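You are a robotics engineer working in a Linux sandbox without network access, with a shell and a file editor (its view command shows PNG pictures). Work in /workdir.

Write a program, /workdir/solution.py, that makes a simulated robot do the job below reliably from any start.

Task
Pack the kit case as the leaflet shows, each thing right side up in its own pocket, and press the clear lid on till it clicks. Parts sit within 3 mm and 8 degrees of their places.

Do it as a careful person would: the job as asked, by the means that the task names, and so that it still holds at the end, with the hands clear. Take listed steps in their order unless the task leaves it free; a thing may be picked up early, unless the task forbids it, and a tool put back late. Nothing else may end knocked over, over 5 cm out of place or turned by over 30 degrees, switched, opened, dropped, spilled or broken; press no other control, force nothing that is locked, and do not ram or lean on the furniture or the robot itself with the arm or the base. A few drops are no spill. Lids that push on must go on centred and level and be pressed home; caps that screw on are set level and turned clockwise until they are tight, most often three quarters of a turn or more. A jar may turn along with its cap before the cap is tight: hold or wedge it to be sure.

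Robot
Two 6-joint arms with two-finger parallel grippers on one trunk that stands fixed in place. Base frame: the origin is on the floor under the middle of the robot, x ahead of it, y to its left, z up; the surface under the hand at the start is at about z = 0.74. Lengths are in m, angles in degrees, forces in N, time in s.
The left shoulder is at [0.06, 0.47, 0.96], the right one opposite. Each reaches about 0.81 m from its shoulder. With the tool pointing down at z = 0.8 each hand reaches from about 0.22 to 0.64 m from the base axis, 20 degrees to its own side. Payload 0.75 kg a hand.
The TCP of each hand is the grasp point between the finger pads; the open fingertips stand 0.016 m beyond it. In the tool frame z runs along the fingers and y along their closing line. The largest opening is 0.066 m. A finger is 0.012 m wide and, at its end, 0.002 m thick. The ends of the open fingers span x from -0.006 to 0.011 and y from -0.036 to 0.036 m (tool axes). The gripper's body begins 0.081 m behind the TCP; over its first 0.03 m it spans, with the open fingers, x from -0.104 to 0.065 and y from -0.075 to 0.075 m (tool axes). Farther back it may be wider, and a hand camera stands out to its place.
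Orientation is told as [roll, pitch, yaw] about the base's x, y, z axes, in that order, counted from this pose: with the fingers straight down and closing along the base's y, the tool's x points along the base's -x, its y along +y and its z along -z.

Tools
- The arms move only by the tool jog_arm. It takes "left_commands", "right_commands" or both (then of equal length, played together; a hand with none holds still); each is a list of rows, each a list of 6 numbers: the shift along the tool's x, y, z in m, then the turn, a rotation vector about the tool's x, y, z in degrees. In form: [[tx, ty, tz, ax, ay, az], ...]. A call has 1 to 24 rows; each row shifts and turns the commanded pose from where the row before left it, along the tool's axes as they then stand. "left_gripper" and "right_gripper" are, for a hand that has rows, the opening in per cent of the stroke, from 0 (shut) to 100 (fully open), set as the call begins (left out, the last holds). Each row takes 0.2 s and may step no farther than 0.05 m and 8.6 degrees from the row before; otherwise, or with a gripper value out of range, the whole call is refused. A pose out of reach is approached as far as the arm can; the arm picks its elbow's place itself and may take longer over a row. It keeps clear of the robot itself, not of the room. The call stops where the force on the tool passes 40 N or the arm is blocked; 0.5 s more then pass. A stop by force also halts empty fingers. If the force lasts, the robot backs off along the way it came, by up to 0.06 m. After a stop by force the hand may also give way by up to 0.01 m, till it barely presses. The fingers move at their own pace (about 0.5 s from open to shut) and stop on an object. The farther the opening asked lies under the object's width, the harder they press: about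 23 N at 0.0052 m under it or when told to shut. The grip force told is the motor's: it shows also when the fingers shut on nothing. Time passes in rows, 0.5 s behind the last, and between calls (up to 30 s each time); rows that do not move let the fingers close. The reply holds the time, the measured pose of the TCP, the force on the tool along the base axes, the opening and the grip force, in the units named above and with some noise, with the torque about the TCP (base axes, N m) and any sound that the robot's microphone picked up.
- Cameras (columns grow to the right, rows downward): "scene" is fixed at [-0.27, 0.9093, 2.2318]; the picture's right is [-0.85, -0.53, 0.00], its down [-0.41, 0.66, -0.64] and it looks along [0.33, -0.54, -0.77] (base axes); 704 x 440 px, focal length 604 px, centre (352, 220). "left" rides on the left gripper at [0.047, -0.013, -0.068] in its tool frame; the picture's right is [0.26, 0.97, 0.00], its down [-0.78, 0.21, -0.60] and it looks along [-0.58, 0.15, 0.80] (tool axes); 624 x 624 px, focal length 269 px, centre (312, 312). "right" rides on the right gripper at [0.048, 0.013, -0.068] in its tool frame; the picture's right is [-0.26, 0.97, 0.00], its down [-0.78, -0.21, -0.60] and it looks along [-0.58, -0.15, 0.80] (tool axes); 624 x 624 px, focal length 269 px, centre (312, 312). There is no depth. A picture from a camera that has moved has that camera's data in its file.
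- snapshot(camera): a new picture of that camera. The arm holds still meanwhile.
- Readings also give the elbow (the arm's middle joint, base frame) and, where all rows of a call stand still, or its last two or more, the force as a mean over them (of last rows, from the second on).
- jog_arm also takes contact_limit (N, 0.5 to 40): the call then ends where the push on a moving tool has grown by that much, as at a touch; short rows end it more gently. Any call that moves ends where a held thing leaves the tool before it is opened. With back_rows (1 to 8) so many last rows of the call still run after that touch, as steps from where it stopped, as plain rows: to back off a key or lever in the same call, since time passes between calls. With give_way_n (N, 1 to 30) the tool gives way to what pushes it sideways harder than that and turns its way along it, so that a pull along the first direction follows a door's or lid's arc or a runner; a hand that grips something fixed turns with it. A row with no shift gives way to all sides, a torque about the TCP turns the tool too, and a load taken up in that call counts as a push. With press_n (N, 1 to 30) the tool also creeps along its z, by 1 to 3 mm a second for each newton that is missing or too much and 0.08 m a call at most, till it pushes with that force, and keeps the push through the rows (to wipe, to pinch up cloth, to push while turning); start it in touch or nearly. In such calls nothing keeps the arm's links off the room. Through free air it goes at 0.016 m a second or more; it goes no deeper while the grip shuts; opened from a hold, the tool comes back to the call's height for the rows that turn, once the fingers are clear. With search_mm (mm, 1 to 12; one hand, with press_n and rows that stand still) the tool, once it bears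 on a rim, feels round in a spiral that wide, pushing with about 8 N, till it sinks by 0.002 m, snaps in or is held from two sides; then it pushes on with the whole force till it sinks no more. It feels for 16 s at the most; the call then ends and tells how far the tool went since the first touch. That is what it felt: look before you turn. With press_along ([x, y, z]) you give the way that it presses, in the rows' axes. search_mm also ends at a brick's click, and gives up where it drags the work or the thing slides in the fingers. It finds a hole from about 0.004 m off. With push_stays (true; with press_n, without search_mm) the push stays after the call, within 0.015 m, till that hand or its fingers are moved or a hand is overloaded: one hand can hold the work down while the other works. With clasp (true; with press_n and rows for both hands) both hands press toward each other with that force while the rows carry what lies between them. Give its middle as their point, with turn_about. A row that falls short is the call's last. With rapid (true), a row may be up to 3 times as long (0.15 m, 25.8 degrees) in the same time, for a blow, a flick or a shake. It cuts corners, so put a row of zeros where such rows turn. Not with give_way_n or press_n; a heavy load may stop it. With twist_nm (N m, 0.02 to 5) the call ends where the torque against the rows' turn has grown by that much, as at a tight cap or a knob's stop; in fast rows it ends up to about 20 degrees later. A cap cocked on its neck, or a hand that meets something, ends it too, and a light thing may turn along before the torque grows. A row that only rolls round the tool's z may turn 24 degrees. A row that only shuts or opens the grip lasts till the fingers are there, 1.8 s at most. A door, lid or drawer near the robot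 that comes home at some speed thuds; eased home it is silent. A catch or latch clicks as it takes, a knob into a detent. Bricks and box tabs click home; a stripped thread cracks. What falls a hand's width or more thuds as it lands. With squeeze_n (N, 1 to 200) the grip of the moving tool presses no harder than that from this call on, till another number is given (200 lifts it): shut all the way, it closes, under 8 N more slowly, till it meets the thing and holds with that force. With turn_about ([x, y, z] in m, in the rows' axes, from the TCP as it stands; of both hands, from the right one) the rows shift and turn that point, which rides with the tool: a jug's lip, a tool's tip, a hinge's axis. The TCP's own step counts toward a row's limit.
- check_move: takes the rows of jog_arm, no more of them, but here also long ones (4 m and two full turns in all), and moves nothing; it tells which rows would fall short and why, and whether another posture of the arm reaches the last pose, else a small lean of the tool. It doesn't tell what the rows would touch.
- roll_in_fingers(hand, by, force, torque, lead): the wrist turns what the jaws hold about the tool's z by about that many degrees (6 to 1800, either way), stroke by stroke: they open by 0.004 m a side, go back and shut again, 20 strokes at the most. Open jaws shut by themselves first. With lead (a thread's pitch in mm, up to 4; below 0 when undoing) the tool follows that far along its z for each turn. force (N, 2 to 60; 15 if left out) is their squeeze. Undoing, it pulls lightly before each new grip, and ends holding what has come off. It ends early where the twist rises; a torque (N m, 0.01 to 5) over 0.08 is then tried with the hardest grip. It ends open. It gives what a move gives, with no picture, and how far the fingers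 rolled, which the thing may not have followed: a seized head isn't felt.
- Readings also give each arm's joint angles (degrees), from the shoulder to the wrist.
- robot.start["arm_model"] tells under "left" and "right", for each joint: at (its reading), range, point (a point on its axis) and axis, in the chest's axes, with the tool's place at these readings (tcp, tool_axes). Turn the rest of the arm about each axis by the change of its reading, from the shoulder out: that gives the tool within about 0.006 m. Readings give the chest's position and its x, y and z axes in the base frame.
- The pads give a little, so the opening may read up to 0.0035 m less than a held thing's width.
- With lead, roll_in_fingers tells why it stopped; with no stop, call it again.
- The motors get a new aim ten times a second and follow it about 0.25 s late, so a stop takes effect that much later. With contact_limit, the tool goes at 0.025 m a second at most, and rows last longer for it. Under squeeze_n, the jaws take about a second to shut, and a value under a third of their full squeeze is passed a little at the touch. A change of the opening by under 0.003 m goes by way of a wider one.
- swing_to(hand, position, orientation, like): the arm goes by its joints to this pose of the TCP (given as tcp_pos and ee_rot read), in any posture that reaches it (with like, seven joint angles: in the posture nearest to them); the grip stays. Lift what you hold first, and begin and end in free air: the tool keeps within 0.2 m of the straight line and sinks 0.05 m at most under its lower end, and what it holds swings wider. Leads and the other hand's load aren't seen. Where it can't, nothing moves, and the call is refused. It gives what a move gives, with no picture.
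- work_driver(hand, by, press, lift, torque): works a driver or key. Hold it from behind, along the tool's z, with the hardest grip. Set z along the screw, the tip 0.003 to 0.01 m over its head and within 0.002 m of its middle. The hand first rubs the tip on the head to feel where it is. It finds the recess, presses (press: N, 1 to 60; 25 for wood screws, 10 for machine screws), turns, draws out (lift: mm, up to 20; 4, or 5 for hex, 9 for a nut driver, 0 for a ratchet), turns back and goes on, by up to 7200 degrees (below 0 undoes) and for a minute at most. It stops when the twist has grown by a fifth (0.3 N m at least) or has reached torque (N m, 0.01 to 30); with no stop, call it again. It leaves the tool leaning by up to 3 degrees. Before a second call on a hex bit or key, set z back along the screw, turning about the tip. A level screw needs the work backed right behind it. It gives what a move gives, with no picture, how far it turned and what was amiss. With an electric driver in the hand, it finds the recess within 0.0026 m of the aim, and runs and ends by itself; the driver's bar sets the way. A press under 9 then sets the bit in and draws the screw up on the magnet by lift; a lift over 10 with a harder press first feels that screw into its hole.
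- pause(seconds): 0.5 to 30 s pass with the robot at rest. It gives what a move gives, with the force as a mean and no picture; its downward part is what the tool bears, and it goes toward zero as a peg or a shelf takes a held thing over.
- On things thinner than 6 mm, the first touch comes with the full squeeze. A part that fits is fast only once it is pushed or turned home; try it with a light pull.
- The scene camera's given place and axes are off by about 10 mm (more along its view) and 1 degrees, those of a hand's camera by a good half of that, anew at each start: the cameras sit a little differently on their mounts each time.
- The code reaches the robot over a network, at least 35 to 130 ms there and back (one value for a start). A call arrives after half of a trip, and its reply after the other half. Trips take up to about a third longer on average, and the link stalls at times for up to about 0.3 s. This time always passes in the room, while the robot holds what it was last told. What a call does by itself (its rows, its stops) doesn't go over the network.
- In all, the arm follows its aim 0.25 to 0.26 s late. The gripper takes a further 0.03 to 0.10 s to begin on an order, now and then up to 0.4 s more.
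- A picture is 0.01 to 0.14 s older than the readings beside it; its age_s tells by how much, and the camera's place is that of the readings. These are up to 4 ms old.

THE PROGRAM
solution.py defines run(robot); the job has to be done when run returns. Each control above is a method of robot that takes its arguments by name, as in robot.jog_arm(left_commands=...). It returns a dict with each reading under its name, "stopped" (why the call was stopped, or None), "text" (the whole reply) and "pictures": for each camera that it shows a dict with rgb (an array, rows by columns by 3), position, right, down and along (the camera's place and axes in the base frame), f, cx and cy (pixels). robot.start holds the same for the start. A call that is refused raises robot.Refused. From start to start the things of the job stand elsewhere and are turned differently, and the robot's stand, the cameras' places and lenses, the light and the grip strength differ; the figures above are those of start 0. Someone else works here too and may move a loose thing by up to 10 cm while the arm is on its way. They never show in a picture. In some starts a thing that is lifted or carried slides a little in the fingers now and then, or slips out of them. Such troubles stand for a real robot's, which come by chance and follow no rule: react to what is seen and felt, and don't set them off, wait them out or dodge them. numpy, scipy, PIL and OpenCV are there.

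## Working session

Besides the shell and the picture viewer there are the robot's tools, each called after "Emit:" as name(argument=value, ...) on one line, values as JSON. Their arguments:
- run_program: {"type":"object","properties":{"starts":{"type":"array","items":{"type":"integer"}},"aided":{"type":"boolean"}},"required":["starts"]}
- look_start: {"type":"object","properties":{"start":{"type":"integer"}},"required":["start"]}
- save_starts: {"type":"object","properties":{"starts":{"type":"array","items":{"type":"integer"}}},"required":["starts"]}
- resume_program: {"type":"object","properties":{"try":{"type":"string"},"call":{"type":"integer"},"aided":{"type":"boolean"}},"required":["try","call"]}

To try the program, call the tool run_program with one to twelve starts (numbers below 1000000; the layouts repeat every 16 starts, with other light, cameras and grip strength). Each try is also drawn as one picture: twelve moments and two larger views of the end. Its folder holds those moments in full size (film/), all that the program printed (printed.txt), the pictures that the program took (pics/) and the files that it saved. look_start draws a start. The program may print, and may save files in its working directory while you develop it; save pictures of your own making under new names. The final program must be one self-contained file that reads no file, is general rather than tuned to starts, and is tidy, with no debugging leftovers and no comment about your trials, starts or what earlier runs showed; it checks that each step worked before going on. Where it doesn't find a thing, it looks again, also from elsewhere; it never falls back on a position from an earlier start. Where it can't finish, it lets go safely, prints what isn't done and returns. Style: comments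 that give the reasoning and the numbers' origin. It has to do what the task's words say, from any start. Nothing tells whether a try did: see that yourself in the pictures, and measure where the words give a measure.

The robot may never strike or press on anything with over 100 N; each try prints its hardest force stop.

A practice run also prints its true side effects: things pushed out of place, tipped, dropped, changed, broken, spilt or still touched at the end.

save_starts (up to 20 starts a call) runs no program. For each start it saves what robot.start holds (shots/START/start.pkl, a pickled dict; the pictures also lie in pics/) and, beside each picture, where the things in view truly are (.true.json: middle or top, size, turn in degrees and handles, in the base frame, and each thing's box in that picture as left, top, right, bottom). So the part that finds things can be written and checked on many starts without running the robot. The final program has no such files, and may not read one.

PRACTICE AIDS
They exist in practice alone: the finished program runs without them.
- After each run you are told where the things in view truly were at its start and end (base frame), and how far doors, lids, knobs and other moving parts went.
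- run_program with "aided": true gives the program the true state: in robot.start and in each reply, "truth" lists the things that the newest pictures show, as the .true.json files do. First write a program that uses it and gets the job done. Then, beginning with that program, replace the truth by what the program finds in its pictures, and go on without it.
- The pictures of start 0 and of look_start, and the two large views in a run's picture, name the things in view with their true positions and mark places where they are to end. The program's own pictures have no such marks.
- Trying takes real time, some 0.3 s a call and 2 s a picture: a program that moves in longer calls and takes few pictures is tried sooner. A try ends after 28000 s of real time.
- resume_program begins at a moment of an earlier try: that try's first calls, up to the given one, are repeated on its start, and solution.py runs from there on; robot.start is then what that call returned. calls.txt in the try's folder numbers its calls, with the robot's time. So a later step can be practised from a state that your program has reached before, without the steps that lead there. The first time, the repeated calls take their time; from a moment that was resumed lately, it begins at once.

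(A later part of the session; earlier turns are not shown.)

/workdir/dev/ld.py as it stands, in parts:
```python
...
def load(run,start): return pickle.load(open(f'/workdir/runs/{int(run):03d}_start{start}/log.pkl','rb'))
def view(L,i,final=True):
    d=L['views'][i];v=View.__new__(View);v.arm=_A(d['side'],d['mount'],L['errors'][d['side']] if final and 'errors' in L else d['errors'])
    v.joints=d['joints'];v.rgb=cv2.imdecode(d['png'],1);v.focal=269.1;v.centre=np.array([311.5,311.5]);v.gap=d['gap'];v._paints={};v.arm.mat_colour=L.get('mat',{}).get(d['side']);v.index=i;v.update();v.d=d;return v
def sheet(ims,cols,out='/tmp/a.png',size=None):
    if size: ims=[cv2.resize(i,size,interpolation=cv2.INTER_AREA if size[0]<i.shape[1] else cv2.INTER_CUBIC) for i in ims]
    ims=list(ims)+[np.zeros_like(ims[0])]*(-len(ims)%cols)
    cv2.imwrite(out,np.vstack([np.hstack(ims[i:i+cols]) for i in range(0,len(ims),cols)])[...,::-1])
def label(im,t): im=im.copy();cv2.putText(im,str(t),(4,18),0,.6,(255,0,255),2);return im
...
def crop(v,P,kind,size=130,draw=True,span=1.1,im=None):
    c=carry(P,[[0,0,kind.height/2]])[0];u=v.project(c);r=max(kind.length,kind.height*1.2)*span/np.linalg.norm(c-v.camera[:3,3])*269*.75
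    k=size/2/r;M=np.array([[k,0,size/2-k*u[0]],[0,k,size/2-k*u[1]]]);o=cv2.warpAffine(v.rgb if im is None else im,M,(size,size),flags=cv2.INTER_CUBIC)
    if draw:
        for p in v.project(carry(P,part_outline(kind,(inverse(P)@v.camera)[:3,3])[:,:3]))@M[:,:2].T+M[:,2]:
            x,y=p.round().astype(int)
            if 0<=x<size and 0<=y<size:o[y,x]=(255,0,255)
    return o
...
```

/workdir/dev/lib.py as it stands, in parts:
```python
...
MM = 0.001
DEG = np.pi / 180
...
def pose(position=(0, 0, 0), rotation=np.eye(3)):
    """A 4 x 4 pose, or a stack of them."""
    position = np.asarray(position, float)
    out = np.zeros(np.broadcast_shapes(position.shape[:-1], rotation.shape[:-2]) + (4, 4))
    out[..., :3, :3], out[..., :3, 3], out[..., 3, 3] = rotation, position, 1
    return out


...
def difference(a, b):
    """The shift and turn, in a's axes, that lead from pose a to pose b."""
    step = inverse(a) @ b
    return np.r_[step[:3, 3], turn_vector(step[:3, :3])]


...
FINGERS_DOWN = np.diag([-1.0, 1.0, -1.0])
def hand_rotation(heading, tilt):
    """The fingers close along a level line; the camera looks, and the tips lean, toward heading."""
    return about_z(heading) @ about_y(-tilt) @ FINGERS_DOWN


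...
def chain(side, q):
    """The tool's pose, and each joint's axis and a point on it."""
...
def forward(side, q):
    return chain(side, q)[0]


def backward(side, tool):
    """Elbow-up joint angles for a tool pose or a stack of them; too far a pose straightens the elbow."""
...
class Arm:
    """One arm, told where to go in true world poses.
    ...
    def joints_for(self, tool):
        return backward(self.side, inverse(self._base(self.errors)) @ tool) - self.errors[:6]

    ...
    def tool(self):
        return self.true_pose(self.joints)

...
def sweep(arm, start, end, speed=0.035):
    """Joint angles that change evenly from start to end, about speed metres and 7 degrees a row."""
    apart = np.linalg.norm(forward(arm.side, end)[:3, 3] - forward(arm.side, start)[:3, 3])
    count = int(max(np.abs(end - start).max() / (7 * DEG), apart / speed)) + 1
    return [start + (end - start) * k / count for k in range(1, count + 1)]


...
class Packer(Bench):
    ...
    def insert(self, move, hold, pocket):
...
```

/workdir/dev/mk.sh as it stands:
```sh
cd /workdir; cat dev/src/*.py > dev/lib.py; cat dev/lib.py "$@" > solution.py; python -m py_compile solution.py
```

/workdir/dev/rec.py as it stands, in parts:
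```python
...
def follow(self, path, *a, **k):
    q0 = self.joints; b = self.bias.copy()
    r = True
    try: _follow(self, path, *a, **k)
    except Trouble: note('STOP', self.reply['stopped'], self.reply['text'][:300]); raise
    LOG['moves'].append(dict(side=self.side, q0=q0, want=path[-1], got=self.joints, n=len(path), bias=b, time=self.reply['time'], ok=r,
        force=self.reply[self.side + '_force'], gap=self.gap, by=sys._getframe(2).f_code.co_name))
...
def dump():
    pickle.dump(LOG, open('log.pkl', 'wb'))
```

```bash
cd /workdir && python - <<'E'
import sys;sys.path.insert(0,'dev')
from ld import *
R=pickle.load(open('runs/015_start33/R.pkl','rb'))
for n,(tag,c,q,mf,f,t,tm,j) in enumerate(R):
    if tag=='go': q0=R[n+2][2];T0=forward('right',q0);print(q0/DEG)
    if n%53>=3 and (n%53-3)%10>6: continue
    T,ax,pt=chain('right',q)
    tau=(np.cross(ax,T[:3,3]-pt)@np.array(mf));d=difference(T0,T)
    print('%5s'%tag,'q',(q-q0)/DEG,'tau',tau[:3],'pos',d[:3]/MM)
E
```

```text
[45.02 32.18 83.82 -0.22 63.99 -0.08]
   go q [-0.08  0.13 -0.03  0.11  0.11 -0.02] tau [-0.1   1.02  0.36] pos [ 0.43 -0.28  0.9 ]
pause q [ 0.    0.01  0.01 -0.   -0.01  0.  ] tau [-0.16  0.2  -0.71] pos [-0.   0.   0.1]
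pause q [0. 0. 0. 0. 0. 0.] tau [-0.04  0.36 -0.38] pos [-0. -0.  0.]
 roll q [-0.03  0.03 -0.1   0.22  0.07  0.27] tau [0.13 1.67 2.21] pos [-0.28  0.42 -0.2 ]
 roll q [-0.04 -0.06 -0.01  0.22  0.08  0.36] tau [0.13 1.82 2.78] pos [ 0.07  0.35 -0.6 ]
 roll q [-0.04 -0.1  -0.05  0.11 -0.15  0.41] tau [-0.25 -0.15 -0.5 ] pos [-0.99 -0.01 -1.1 ]
 roll q [-0.03 -0.1  -0.05  0.22 -0.15  0.17] tau [ 0.11  0.04 -0.58] pos [-0.99  0.42 -1.1 ]
 roll q [-0.07 -0.12 -0.03  0.33 -0.16  0.19] tau [ 0.38  0.17 -0.13] pos [-0.92  0.49 -1.1 ]
 roll q [-0.05 -0.11 -0.05  0.22 -0.13  0.25] tau [ 0.16  0.05 -0.57] pos [-0.99  0.28 -1.2 ]
 roll q [-0.02 -0.08 -0.12  0.11 -0.    0.43] tau [-0.24 -0.35 -1.27] pos [-0.85  0.13 -1.2 ]
 tiny q [-0.01 -0.1  -0.17  0.22  0.06  0.1 ] tau [ 0.11  0.07 -0.49] pos [-0.92  0.63 -1.6 ]
 tiny q [-0.02 -0.14 -0.13  0.22 -0.03 -0.01] tau [0.11 1.68 2.84] pos [-1.13  0.56 -1.8 ]
 tiny q [-0.02 -0.12 -0.21  0.22  0.03 -0.02] tau [0.12 1.35 2.31] pos [-1.35  0.48 -2.  ]
 tiny q [-0.02 -0.1  -0.2   0.22  0.   -0.02] tau [0.17 1.1  1.9 ] pos [-1.35  0.48 -1.8 ]
 tiny q [-0.07 -0.1  -0.23  0.33  0.03 -0.12] tau [0.28 0.32 0.44] pos [-1.42  0.41 -1.9 ]
 tiny q [-0.09 -0.1  -0.23  0.33  0.03 -0.14] tau [0.27 0.17 0.21] pos [-1.42  0.27 -1.9 ]
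 tiny q [-0.11 -0.12 -0.19  0.33  0.01 -0.16] tau [ 0.3  -0.37 -1.61] pos [-1.27  0.13 -1.9 ]
   J5 q [-0.08 -0.15 -0.12  0.11 -0.52 -0.02] tau [-0.22 -0.82 -1.36] pos [-2.83 -0.3  -1.9 ]
   J5 q [-0.04 -0.13 -0.18  0.11  0.41  0.01] tau [-0.26 -0.03 -1.2 ] pos [ 0.14 -0.01 -1.9 ]
   J5 q [-0.07 -0.17 -0.1   0.33 -0.53 -0.01] tau [ 0.1  -0.43 -0.75] pos [-2.76  0.48 -1.9 ]
   J5 q [-0.07 -0.15 -0.14  0.33  0.19 -0.02] tau [ 0.08 -0.3  -1.34] pos [-0.43  0.42 -1.9 ]
   J5 q [-0.07 -0.23 -0.04  0.22 -0.13  0.04] tau [-0.2   0.44  1.16] pos [-1.13  0.13 -2.1 ]
   J5 q [-0.08 -0.14 -0.16  0.22  0.3   0.02] tau [-0.08  0.05 -0.89] pos [-0.14 -0.01 -1.9 ]
   J5 q [-0.02 -0.14 -0.15  0.22 -0.41  0.19] tau [ 0.17 -0.56 -0.96] pos [-2.55  0.55 -1.9 ]
  J5s q [-0.03 -0.12 -0.16  0.22 -0.52  0.27] tau [ 0.14 -0.64 -1.14] pos [-2.97  0.41 -1.8 ]
  J5s q [-0.07 -0.16 -0.08  0.33 -0.06  0.18] tau [ 0.05 -0.3  -1.16] pos [-0.99  0.41 -1.7 ]
  J5s q [-0.03 -0.15 -0.12  0.22 -0.54  0.27] tau [ 0.05 -0.68 -1.18] pos [-2.83  0.41 -1.8 ]
  J5s q [-0.06 -0.18 -0.    0.22  0.08  0.34] tau [ 0.16  0.16 -0.44] pos [-0.07  0.21 -1.5 ]
  J5s q [-0.02 -0.16 -0.13  0.22 -0.41  0.28] tau [-0.02 -0.73 -1.14] pos [-2.48  0.48 -2.  ]
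  J5s q [-0.09 -0.19 -0.02  0.33  0.01  0.26] tau [ 0.13  0.27 -0.45] pos [-0.43  0.28 -1.7 ]
  J5s q [-0.04 -0.18 -0.11  0.11 -0.22  0.21] tau [-0.11  0.34  1.3 ] pos [-1.7  -0.01 -2.  ]
swing q [-0.05 -0.14 -0.1   0.22  0.03  0.25] tau [ 0.2  -0.66 -0.97] pos [-0.71  0.27 -1.6 ]
swing q [-0.05 -0.14 -0.1   0.22  0.03  0.25] tau [ 0.08 -0.48 -0.9 ] pos [-0.71  0.27 -1.6 ]
swing q [-0.05 -0.19  0.02  0.22 -0.13  0.25] tau [-0.02 -0.53 -0.85] pos [-0.71  0.28 -1.5 ]
swing q [-0.05 -0.19  0.02  0.22 -0.13  0.25] tau [-0.   -0.46 -0.77] pos [-0.71  0.28 -1.5 ]
swing q [-0.05 -0.19  0.02  0.22 -0.13  0.25] tau [ 0.1  -0.24 -0.51] pos [-0.71  0.28 -1.5 ]
swing q [-0.09 -0.16 -0.03  0.33 -0.11  0.16] tau [ 0.24 -0.3  -0.58] pos [-0.85  0.27 -1.5 ]
swing q [-0.09 -0.16 -0.03  0.33 -0.11  0.16] tau [-0.01 -0.26 -0.45] pos [-0.85  0.27 -1.5 ]
[48.02 44.76 61.7  -0.95 58.06  3.42]
   go q [ 0.1   0.2  -0.52 -0.    0.22 -0.01] tau [ 0.19 -2.72 -4.78] pos [-1.51  1.06 -0.41]
pause q [ 0.01  0.   -0.   -0.    0.    0.02] tau [ 0.28 -0.79 -1.93] pos [ 0.    0.14 -0.  ]
pause q [0. 0. 0. 0. 0. 0.] tau [ 0.15 -0.17 -0.85] pos [0. 0. 0.]
 roll q [ 0.02  0.13 -0.44  0.06  0.41  0.17] tau [ 0.37 -1.44 -2.52] pos [-0.72  0.35 -0.73]
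 roll q [-0.    0.06 -0.48  0.14  0.72  0.31] tau [-0.01  3.04  5.19] pos [-0.22  0.35 -1.6 ]
 roll q [ 0.02  0.1  -0.59 -0.22  0.4   0.42] tau [-0.15  0.11  0.15] pos [-1.86 -0.35 -1.66]
 roll q [ 0.01  0.11 -0.63 -0.07  0.42  0.23] tau [0.11 0.9  1.29] pos [-1.95  0.   -1.74]
 roll q [-0.    0.11 -0.62 -0.01  0.42  0.38] tau [ 0.04 -0.08  0.37] pos [-1.95  0.   -1.74]
 roll q [ 0.04  0.08 -0.62  0.04  0.43  0.21] tau [-0.02  0.63  1.18] pos [-1.94  0.64 -1.95]
 roll q [ 0.02  0.08 -0.61  0.23  0.42 -0.11] tau [0.34 0.11 0.65] pos [-1.94  0.92 -1.95]
 tiny q [-0.03  0.14 -0.73 -0.02  0.5   0.07] tau [0.15 1.04 1.64] pos [-2.24 -0.35 -1.97]
 tiny q [-0.04  0.1  -0.62 -0.02  0.41  0.06] tau [ 0.17 -2.49 -4.16] pos [-1.95 -0.42 -1.74]
 tiny q [-0.03  0.08 -0.5  -0.02  0.33  0.07] tau [ 0.2  -2.22 -3.6 ] pos [-1.67 -0.35 -1.51]
 tiny q [-0.03  0.13 -0.63 -0.02  0.5   0.07] tau [-0.12 -0.16 -0.11] pos [-1.6  -0.28 -1.53]
 tiny q [-0.03  0.14 -0.62 -0.02  0.48  0.07] tau [ 0.18 -0.06 -0.06] pos [-1.57 -0.28 -1.43]
 tiny q [-0.03  0.14 -0.62 -0.02  0.48  0.07] tau [ 0.07 -0.03 -0.01] pos [-1.57 -0.28 -1.43]
 tiny q [-0.03  0.14 -0.62 -0.02  0.48  0.07] tau [ 0.06  0.   -0.05] pos [-1.57 -0.28 -1.43]
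   J5 q [-0.01  0.16 -0.85 -0.05  0.3   0.1 ] tau [-0.06  2.86  5.53] pos [-3.58 -0.14 -2.33]
   J5 q [-0.05  0.09 -0.63  0.01  0.84  0.04] tau [-0.17  0.32  0.41] pos [-0.6  -0.49 -1.91]
   J5 q [-0.04  0.1  -0.67  0.04  0.07  0.13] tau [-0.1  -0.31  0.37] pos [-3.5  -0.14 -2.04]
   J5 q [-0.01  0.07 -0.57 -0.03  0.8   0.19] tau [ 0.12 -0.43 -0.82] pos [-0.44 -0.21 -1.85]
   J5 q [-0.01  0.09 -0.51  0.02 -0.18  0.16] tau [ 0.22 -1.03 -1.37] pos [-3.41  0.07 -1.44]
   J5 q [-0.05  0.08 -0.45  0.09  0.56  0.09] tau [ 0.01 -0.45 -1.05] pos [-0.48 -0.28 -1.21]
   J5 q [ 0.01  0.09 -0.5   0.02 -0.1   0.18] tau [ 0.15 -1.42 -2.21] pos [-3.01  0.28 -1.34]
  J5s q [-0.06  0.06 -0.5  -0.04  0.04  0.05] tau [0.06 0.1  1.  ] pos [-2.73 -0.64 -1.63]
  J5s q [-0.    0.18 -0.63 -0.13  0.56  0.16] tau [-0.1  -1.54 -2.83] pos [-1.19 -0.42 -1.12]
  J5s q [-0.02  0.14 -0.55 -0.06 -0.19  0.11] tau [ 0.2  -2.02 -3.21] pos [-3.46 -0.21 -1.11]
  J5s q [-0.    0.02 -0.22 -0.12  0.6   0.15] tau [ 0.03  0.01 -0.26] pos [ 0.82 -0.42 -0.75]
  J5s q [-0.01  0.1  -0.42 -0.05 -0.08  0.11] tau [0.16 1.45 2.64] pos [-2.45 -0.14 -0.88]
  J5s q [ 0.    0.13 -0.42 -0.1   0.89  0.15] tau [0.14 1.25 1.64] pos [ 1.08 -0.35 -0.61]
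  J5s q [-0.01  0.05 -0.34 -0.06 -0.21  0.12] tau [0.15 1.65 2.92] pos [-2.63 -0.14 -1.03]
swing q [-0.03  0.14 -0.52  0.1   0.77  0.11] tau [0.12 0.71 1.63] pos [ 0.1  -0.07 -0.96]
swing q [-0.02  0.11 -0.47  0.09  0.66  0.12] tau [0.17 0.3  1.05] pos [-0.16  0.   -1.1 ]
swing q [-0.02  0.13 -0.54  0.09  0.71  0.12] tau [-0.    0.29  0.96] pos [-0.32  0.   -1.16]
swing q [-0.01  0.1  -0.49  0.08  0.58  0.13] tau [0.06 0.11 0.65] pos [-0.55  0.07 -1.2 ]
swing q [-0.02  0.13 -0.56  0.08  0.63  0.13] tau [-0.01  0.06  0.54] pos [-0.71  0.07 -1.25]
swing q [-0.02  0.16 -0.63  0.08  0.67  0.13] tau [-0.12  0.04  0.4 ] pos [-0.88  0.07 -1.31]
swing q [-0.01  0.17 -0.66  0.08  0.69  0.14] tau [ 0.   -0.06  0.31] pos [-0.95  0.14 -1.29]
```

```bash
cd /workdir && cat > dev/e9.py <<'E'

def run(robot):
    arm = Arm(robot, 'right'); R = []; rng = np.random.default_rng(1)
    def rec(tag):
        r = arm.reply; R.append((tag, backward('right', arm.command), arm.joints, r.get('right_mean force', r['right_force']), r['right_force'], r['right_torque'], r['time'], r['right_joint angles']))
    def sw(q, like):
        t = arm.command = forward('right', q); k = dict(like=np.insert(q / DEG, 2, 0).tolist()) if like else {}
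        arm.reply = robot.swing_to(hand='right', position=t[:3, 3].tolist(), orientation=Rotation.from_matrix(t[:3, :3] @ FINGERS_DOWN).as_euler("xyz", degrees=True).tolist(), **k); arm.reply = robot.pause(seconds=.6)
    for x, y, tilt in ((.46, -.03, 15), (.46, -.04, 0)):
        goal = pose([x, y, .85], hand_rotation(45 * DEG, tilt * DEG))
        arm.follow(sweep(arm, arm.joints, arm.joints_for(goal))); rec('go')
        arm.reply = robot.pause(seconds=12); rec('pause'); arm.reply = robot.pause(seconds=1); rec('pause')
        c = backward('right', arm.command)
        for like in (0, 1):
          for k in range(12):
            d = np.zeros(6); d[4] = (.6 if k % 2 else -.6) * DEG
            sw(c + d, like); rec('like' if like else 'swing')
    pickle.dump(R, open('R.pkl', 'wb'))
E
sh dev/mk.sh dev/rec.py dev/e9.py
```

```text
(no output)
```

Emit:
run_program(starts=[33])

```text
start 33: the program ran to its end; ended at 129 s after 103 calls; force stops 0; side effects: none; picture: runs/016_start33/film.png
truly, at the start (base frame, m): kit case middle [0.418, 0.03, 0.751], turned -90.0 degrees; red switch box middle [0.337, -0.303, 0.751], turned -178.0 degrees; brown switch box middle [0.368, -0.163, 0.751], turned -28.0 degrees; blue switch box middle [0.273, -0.003, 0.751], turned 125.0 degrees; white controller pack middle [0.318, -0.236, 0.751], turned -102.0 degrees; white controller pack middle [0.311, -0.399, 0.751], turned -1.0 degrees; purple ball middle [0.57, 0.363, 0.757], turned 133.0 degrees; black ball seat middle [0.354, 0.264, 0.751], turned 111.0 degrees; cable tin middle [0.565, -0.076, 0.752], turned -94.0 degrees; tenting leg middle [0.475, 0.363, 0.757], turned 48.0 degrees; tenting leg middle [0.456, 0.277, 0.757], turned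 128.0 degrees; tenting leg middle [0.43, 0.21, 0.757], turned -146.0 degrees; tenting leg middle [0.324, 0.193, 0.757], turned -164.0 degrees; brass knob middle [0.256, 0.125, 0.751], turned 36.0 degrees; brass knob middle [0.241, 0.255, 0.751], turned 124.0 degrees; screw vial middle [0.536, 0.199, 0.76], turned 50.0 degrees
truly, at the end (base frame, m): kit case middle [0.418, 0.03, 0.751], turned -90.0 degrees; red switch box middle [0.337, -0.303, 0.751], turned -178.0 degrees; brown switch box middle [0.368, -0.163, 0.751], turned -28.0 degrees; blue switch box middle [0.273, -0.003, 0.751], turned 125.0 degrees; white controller pack middle [0.318, -0.236, 0.751], turned -102.0 degrees; purple ball middle [0.57, 0.363, 0.757], turned 133.0 degrees; black ball seat middle [0.354, 0.264, 0.751], turned 111.0 degrees; cable tin middle [0.565, -0.076, 0.752], turned -94.0 degrees; tenting leg middle [0.475, 0.363, 0.757], turned 48.0 degrees; tenting leg middle [0.456, 0.277, 0.757], turned 128.0 degrees; tenting leg middle [0.43, 0.21, 0.757], turned -146.0 degrees; tenting leg middle [0.324, 0.193, 0.757], turned -164.0 degrees; brass knob middle [0.256, 0.125, 0.751], turned 36.0 degrees; brass knob middle [0.241, 0.255, 0.751], turned 124.0 degrees; screw vial middle [0.536, 0.199, 0.76], turned 50.0 degrees; lube pot middle [0.241, 0.429, 0.754], turned -136.0 degrees
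```

```bash
cd /workdir && python - <<'E'
import sys;sys.path.insert(0,'dev')
from ld import *
R=pickle.load(open('runs/016_start33/R.pkl','rb'))
for n,(tag,c,q,mf,f,t,tm,j) in enumerate(R):
    if tag=='go': q0=R[n+2][2];T0=forward('right',q0);print(q0/DEG)
    T,ax,pt=chain('right',q)
    tau=(np.cross(ax,T[:3,3]-pt)@np.array(mf));d=difference(T0,T)
    print('%5s %.1f'%(tag,tm),'q',(q-q0)/DEG,'tau',tau[:3].round(1),'pos',(d[:3]/MM).round(1))
E
```

```text
[47.93 44.95 61.48 -0.92 58.49  3.4 ]
   go 3.4 q [-0.03  0.11 -0.16 -0.1   0.16  0.02] tau [ 0.  -0.8 -2.6] pos [ 0.  -0.6  0.3]
pause 16.0 q [ 0.    0.01  0.01 -0.   -0.01  0.  ] tau [-0.1 -0.7 -1.8] pos [ 0.  -0.   0.1]
pause 17.5 q [0. 0. 0. 0. 0. 0.] tau [-0.1 -0.  -0.6] pos [ 0. -0.  0.]
swing 19.5 q [-0.    0.01 -0.08 -0.02 -0.23  0.01] tau [0.1 1.6 3.1] pos [-1.2  0.  -0.3]
swing 21.4 q [-0.    0.04 -0.17  0.02  0.43 -0.02] tau [-0.   1.1  1.3] pos [ 0.6 -0.  -0.4]
swing 23.4 q [-0.02 -0.07 -0.17  0.09 -0.26 -0.07] tau [0.1 0.7 1.6] pos [-2.3  0.1 -1.5]
swing 25.4 q [ 0.    0.   -0.34  0.    0.34 -0.  ] tau [-0.1 -0.5 -1.3] pos [-0.9  0.1 -1.5]
swing 27.4 q [ 0.03 -0.02 -0.29  0.04 -0.29  0.1 ] tau [ 0.2 -0.7 -0.9] pos [-2.9  0.6 -1.5]
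swing 29.3 q [-0.01 -0.05 -0.23  0.1   0.37  0.04] tau [0.2 0.8 1. ] pos [-0.3  0.2 -1.5]
swing 31.3 q [ 0.03 -0.01 -0.35  0.05 -0.04  0.09] tau [0.2 1.3 2.8] pos [-2.3  0.6 -1.6]
swing 33.2 q [ 0.02  0.   -0.31  0.08  0.2   0.08] tau [-0.  -1.2 -2.8] pos [-1.2  0.5 -1.3]
swing 35.2 q [ 0.07 -0.05 -0.26 -0.19 -0.48  0.16] tau [ 0.2 -1.5 -2.6] pos [-3.5  0.3 -1.6]
swing 37.2 q [ 0.06 -0.05 -0.23 -0.11  0.58  0.11] tau [-0.2  1.7  2.4] pos [ 0.4  0.2 -1.5]
swing 39.1 q [ 0.06 -0.07 -0.06 -0.12 -0.86  0.22] tau [ 0.  -1.8 -3.5] pos [-3.7  0.5 -1. ]
swing 41.1 q [ 0.05 -0.05 -0.16 -0.04  0.31  0.16] tau [-0.   0.7  0.5] pos [-0.1  0.4 -1.2]
 like 43.1 q [ 0.05 -0.04 -0.2  -0.07 -0.16  0.18] tau [-0.2  1.3  2.6] pos [-1.9  0.4 -1.2]
 like 45.0 q [ 0.08 -0.07 -0.15 -0.05  0.22  0.19] tau [0.  0.8 0.8] pos [-0.4  0.6 -1.3]
 like 47.0 q [ 0.08 -0.08 -0.17 -0.09 -0.24  0.21] tau [-0.   0.6  1.6] pos [-2.3  0.6 -1.6]
 like 49.2 q [ 0.07 -0.06 -0.2  -0.06  0.06  0.19] tau [ 0.1 -1.4 -3.3] pos [-1.3  0.6 -1.4]
 like 51.2 q [ 0.06 -0.07 -0.17  0.02 -0.47  0.13] tau [ 0.1 -0.9 -1.6] pos [-2.9  0.8 -1.4]
 like 53.1 q [ 0.08 -0.09 -0.09 -0.04  0.38  0.2 ] tau [0.  1.  1.1] pos [ 0.4  0.7 -1.2]
 like 55.2 q [ 0.05 -0.06 -0.21  0.05 -0.03  0.12] tau [-0.   2.   3.8] pos [-1.7  0.8 -1.5]
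 like 57.2 q [ 0.07 -0.05 -0.29  0.08  0.53  0.11] tau [-0.   0.8  0.9] pos [-0.1  0.9 -1.7]
 like 59.2 q [ 0.07 -0.07 -0.25 -0.29 -0.16  0.21] tau [-0.1  0.5  1.6] pos [-2.5 -0.1 -1.8]
 like 61.1 q [ 0.08 -0.09 -0.17 -0.26  0.27  0.21] tau [-0.3 -1.1 -2.2] pos [-0.5  0.1 -1.6]
 like 63.1 q [ 0.08 -0.08 -0.24 -0.19 -0.37  0.17] tau [-0.   1.2  2.4] pos [-3.1  0.4 -1.8]
 like 65.0 q [ 0.09 -0.03 -0.32 -0.24  0.56  0.2 ] tau [-0.1  0.  -0.3] pos [-0.2  0.1 -1.7]
[47.11 58.72 33.57  0.09 87.5   2.3 ]
   go 67.0 q [ 0.01  0.03  0.18 -0.1  -0.2   0.01] tau [-0.3  1.8  2.2] pos [ 0.  -0.3  1.2]
pause 79.6 q [ 0.    0.    0.02  0.   -0.02 -0.  ] tau [0.1 1.3 1.4] pos [ 0.  -0.   0.1]
pause 81.2 q [0. 0. 0. 0. 0. 0.] tau [-0.1  0.5  0.5] pos [-0.  0.  0.]
swing 83.1 q [-0.02  0.14  0.03  0.08 -0.67 -0.03] tau [ 0.  -1.2 -2. ] pos [-2.   0.1  1.6]
swing 85.1 q [-0.01 -0.03  0.52  0.02  0.11 -0.31] tau [-0.1  1.9  1.7] pos [ 2.3 -0.2  2.4]
swing 87.0 q [ 0.01 -0.05  0.53 -0.11 -0.78 -0.29] tau [-0.   0.8  0.6] pos [-0.8 -0.3  2.3]
swing 89.0 q [-0.02 -0.02  0.62 -0.07  0.21 -0.32] tau [0.  3.5 3.8] pos [ 3.  -0.6  3. ]
swing 91.1 q [-0.03 -0.12  0.01  0.08 -0.39 -0.34] tau [0.3 4.5 6.1] pos [-1.6  0.  -1.2]
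swing 93.0 q [-0.    0.18  0.02  0.01  0.01 -0.3 ] tau [ 0.1 -1.2 -2.5] pos [ 0.4 -0.   1.9]
swing 95.0 q [-0.03  0.04  0.5  -0.02 -1.04 -0.33] tau [0.1 1.4 1.2] pos [-1.7 -0.3  3. ]
swing 97.0 q [-0.01 -0.06  0.62 -0.08  0.05 -0.31] tau [0.2 1.1 0.7] pos [ 2.3 -0.5  2.6]
swing 98.9 q [-0.03 -0.06  0.51  0.1  -0.45 -0.33] tau [0.2 3.2 4.5] pos [0.2 0.1 2. ]
swing 100.9 q [-0.04  0.06  0.82  0.12 -0.28 -0.35] tau [ 0.  -3.1 -5.5] pos [ 2.2 -0.1  4.9]
swing 102.8 q [-0.01 -0.01  0.52 -0.11 -0.7  -0.3 ] tau [-0.1  2.6  3.2] pos [-0.6 -0.4  2.6]
swing 104.8 q [-0.02 -0.13  0.13 -0.08  0.51 -0.32] tau [-0.1  0.7  1. ] pos [ 2.  -0.6 -0.7]
 like 106.8 q [-0.03 -0.09  0.53  0.08 -1.15 -0.33] tau [ 0.1 -3.7 -5.4] pos [-2.2  0.1  1.9]
 like 108.7 q [-0.06 -0.05 -0.18  0.12  0.83 -0.36] tau [0.  4.4 6.1] pos [ 2.1 -0.3 -1.5]
 like 110.7 q [-0.   -0.08 -0.13 -0.13 -0.69 -0.3 ] tau [-0.1 -2.8 -3.5] pos [-3.  -0.3 -1.5]
 like 112.6 q [-0.   -0.01 -0.03 -0.1   0.14 -0.3 ] tau [ 0.1 -2.2 -3.8] pos [ 0.4 -0.4 -0.2]
 like 114.6 q [-0.01  0.01 -0.4  -0.02 -0.21 -0.31] tau [-0.1 -2.1 -2.4] pos [-2.2 -0.1 -2. ]
 like 116.5 q [-0.03 -0.15  0.37  0.03  0.48 -0.33] tau [0.1 4.5 5.7] pos [ 2.8 -0.4  0.4]
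 like 118.5 q [ 0.01 -0.05 -0.23 -0.13 -0.52 -0.28] tau [-0.4 -3.6 -4.6] pos [-2.8 -0.2 -1.7]
 like 120.5 q [-0.   -0.1   0.33 -0.18  0.28 -0.29] tau [ 0.1 -3.3 -4.7] pos [ 2.  -0.7  0.7]
 like 122.4 q [-0.01 -0.07  0.62 -0.02 -1.05 -0.31] tau [0.1 2.5 2.9] pos [-1.5 -0.1  2.5]
 like 124.4 q [-0.01 -0.03  0.82  0.03 -0.09 -0.31] tau [-0.  -3.6 -5.7] pos [ 2.7 -0.2  4. ]
 like 126.3 q [-0.01 -0.13  0.23 -0.11 -0.49 -0.3 ] tau [0.1 0.1 0.1] pos [-1.1 -0.4 -0.2]
 like 128.5 q [ 0.   -0.05  0.63 -0.08 -0.18 -0.3 ] tau [-0.1 -1.2 -2.5] pos [ 1.6 -0.4  2.8]
```

```bash
cd /workdir && sh dev/mk.sh && cat >> dev/ld.py <<'E'
KN={k.name:k for k in vars(lib).values() if isinstance(k,Kind)}
def subject(v):
    st=v.d['state']
    if 'hold' in st: return KN[st['hold'][0]],v.tool@st['hold'][1]
    if 'part' in st: return KN[st['part'][0]],st['part'][1]
E
python - <<'E'
import sys;sys.path.insert(0,'dev')
from ld import *
L=load(13,33)
ims=[]
for i in (41,42,44,49,67,70,74,77,84,88,91,102,105,110,113,116,117,120,123,124,127):
    v=view(L,i);k,P=subject(v);ims.append(label(crop(v,P,k,225,span=1.5 if k.length<.03 else 1.1),i))
sheet(ims,7)
E
```

```text
(no output)
```

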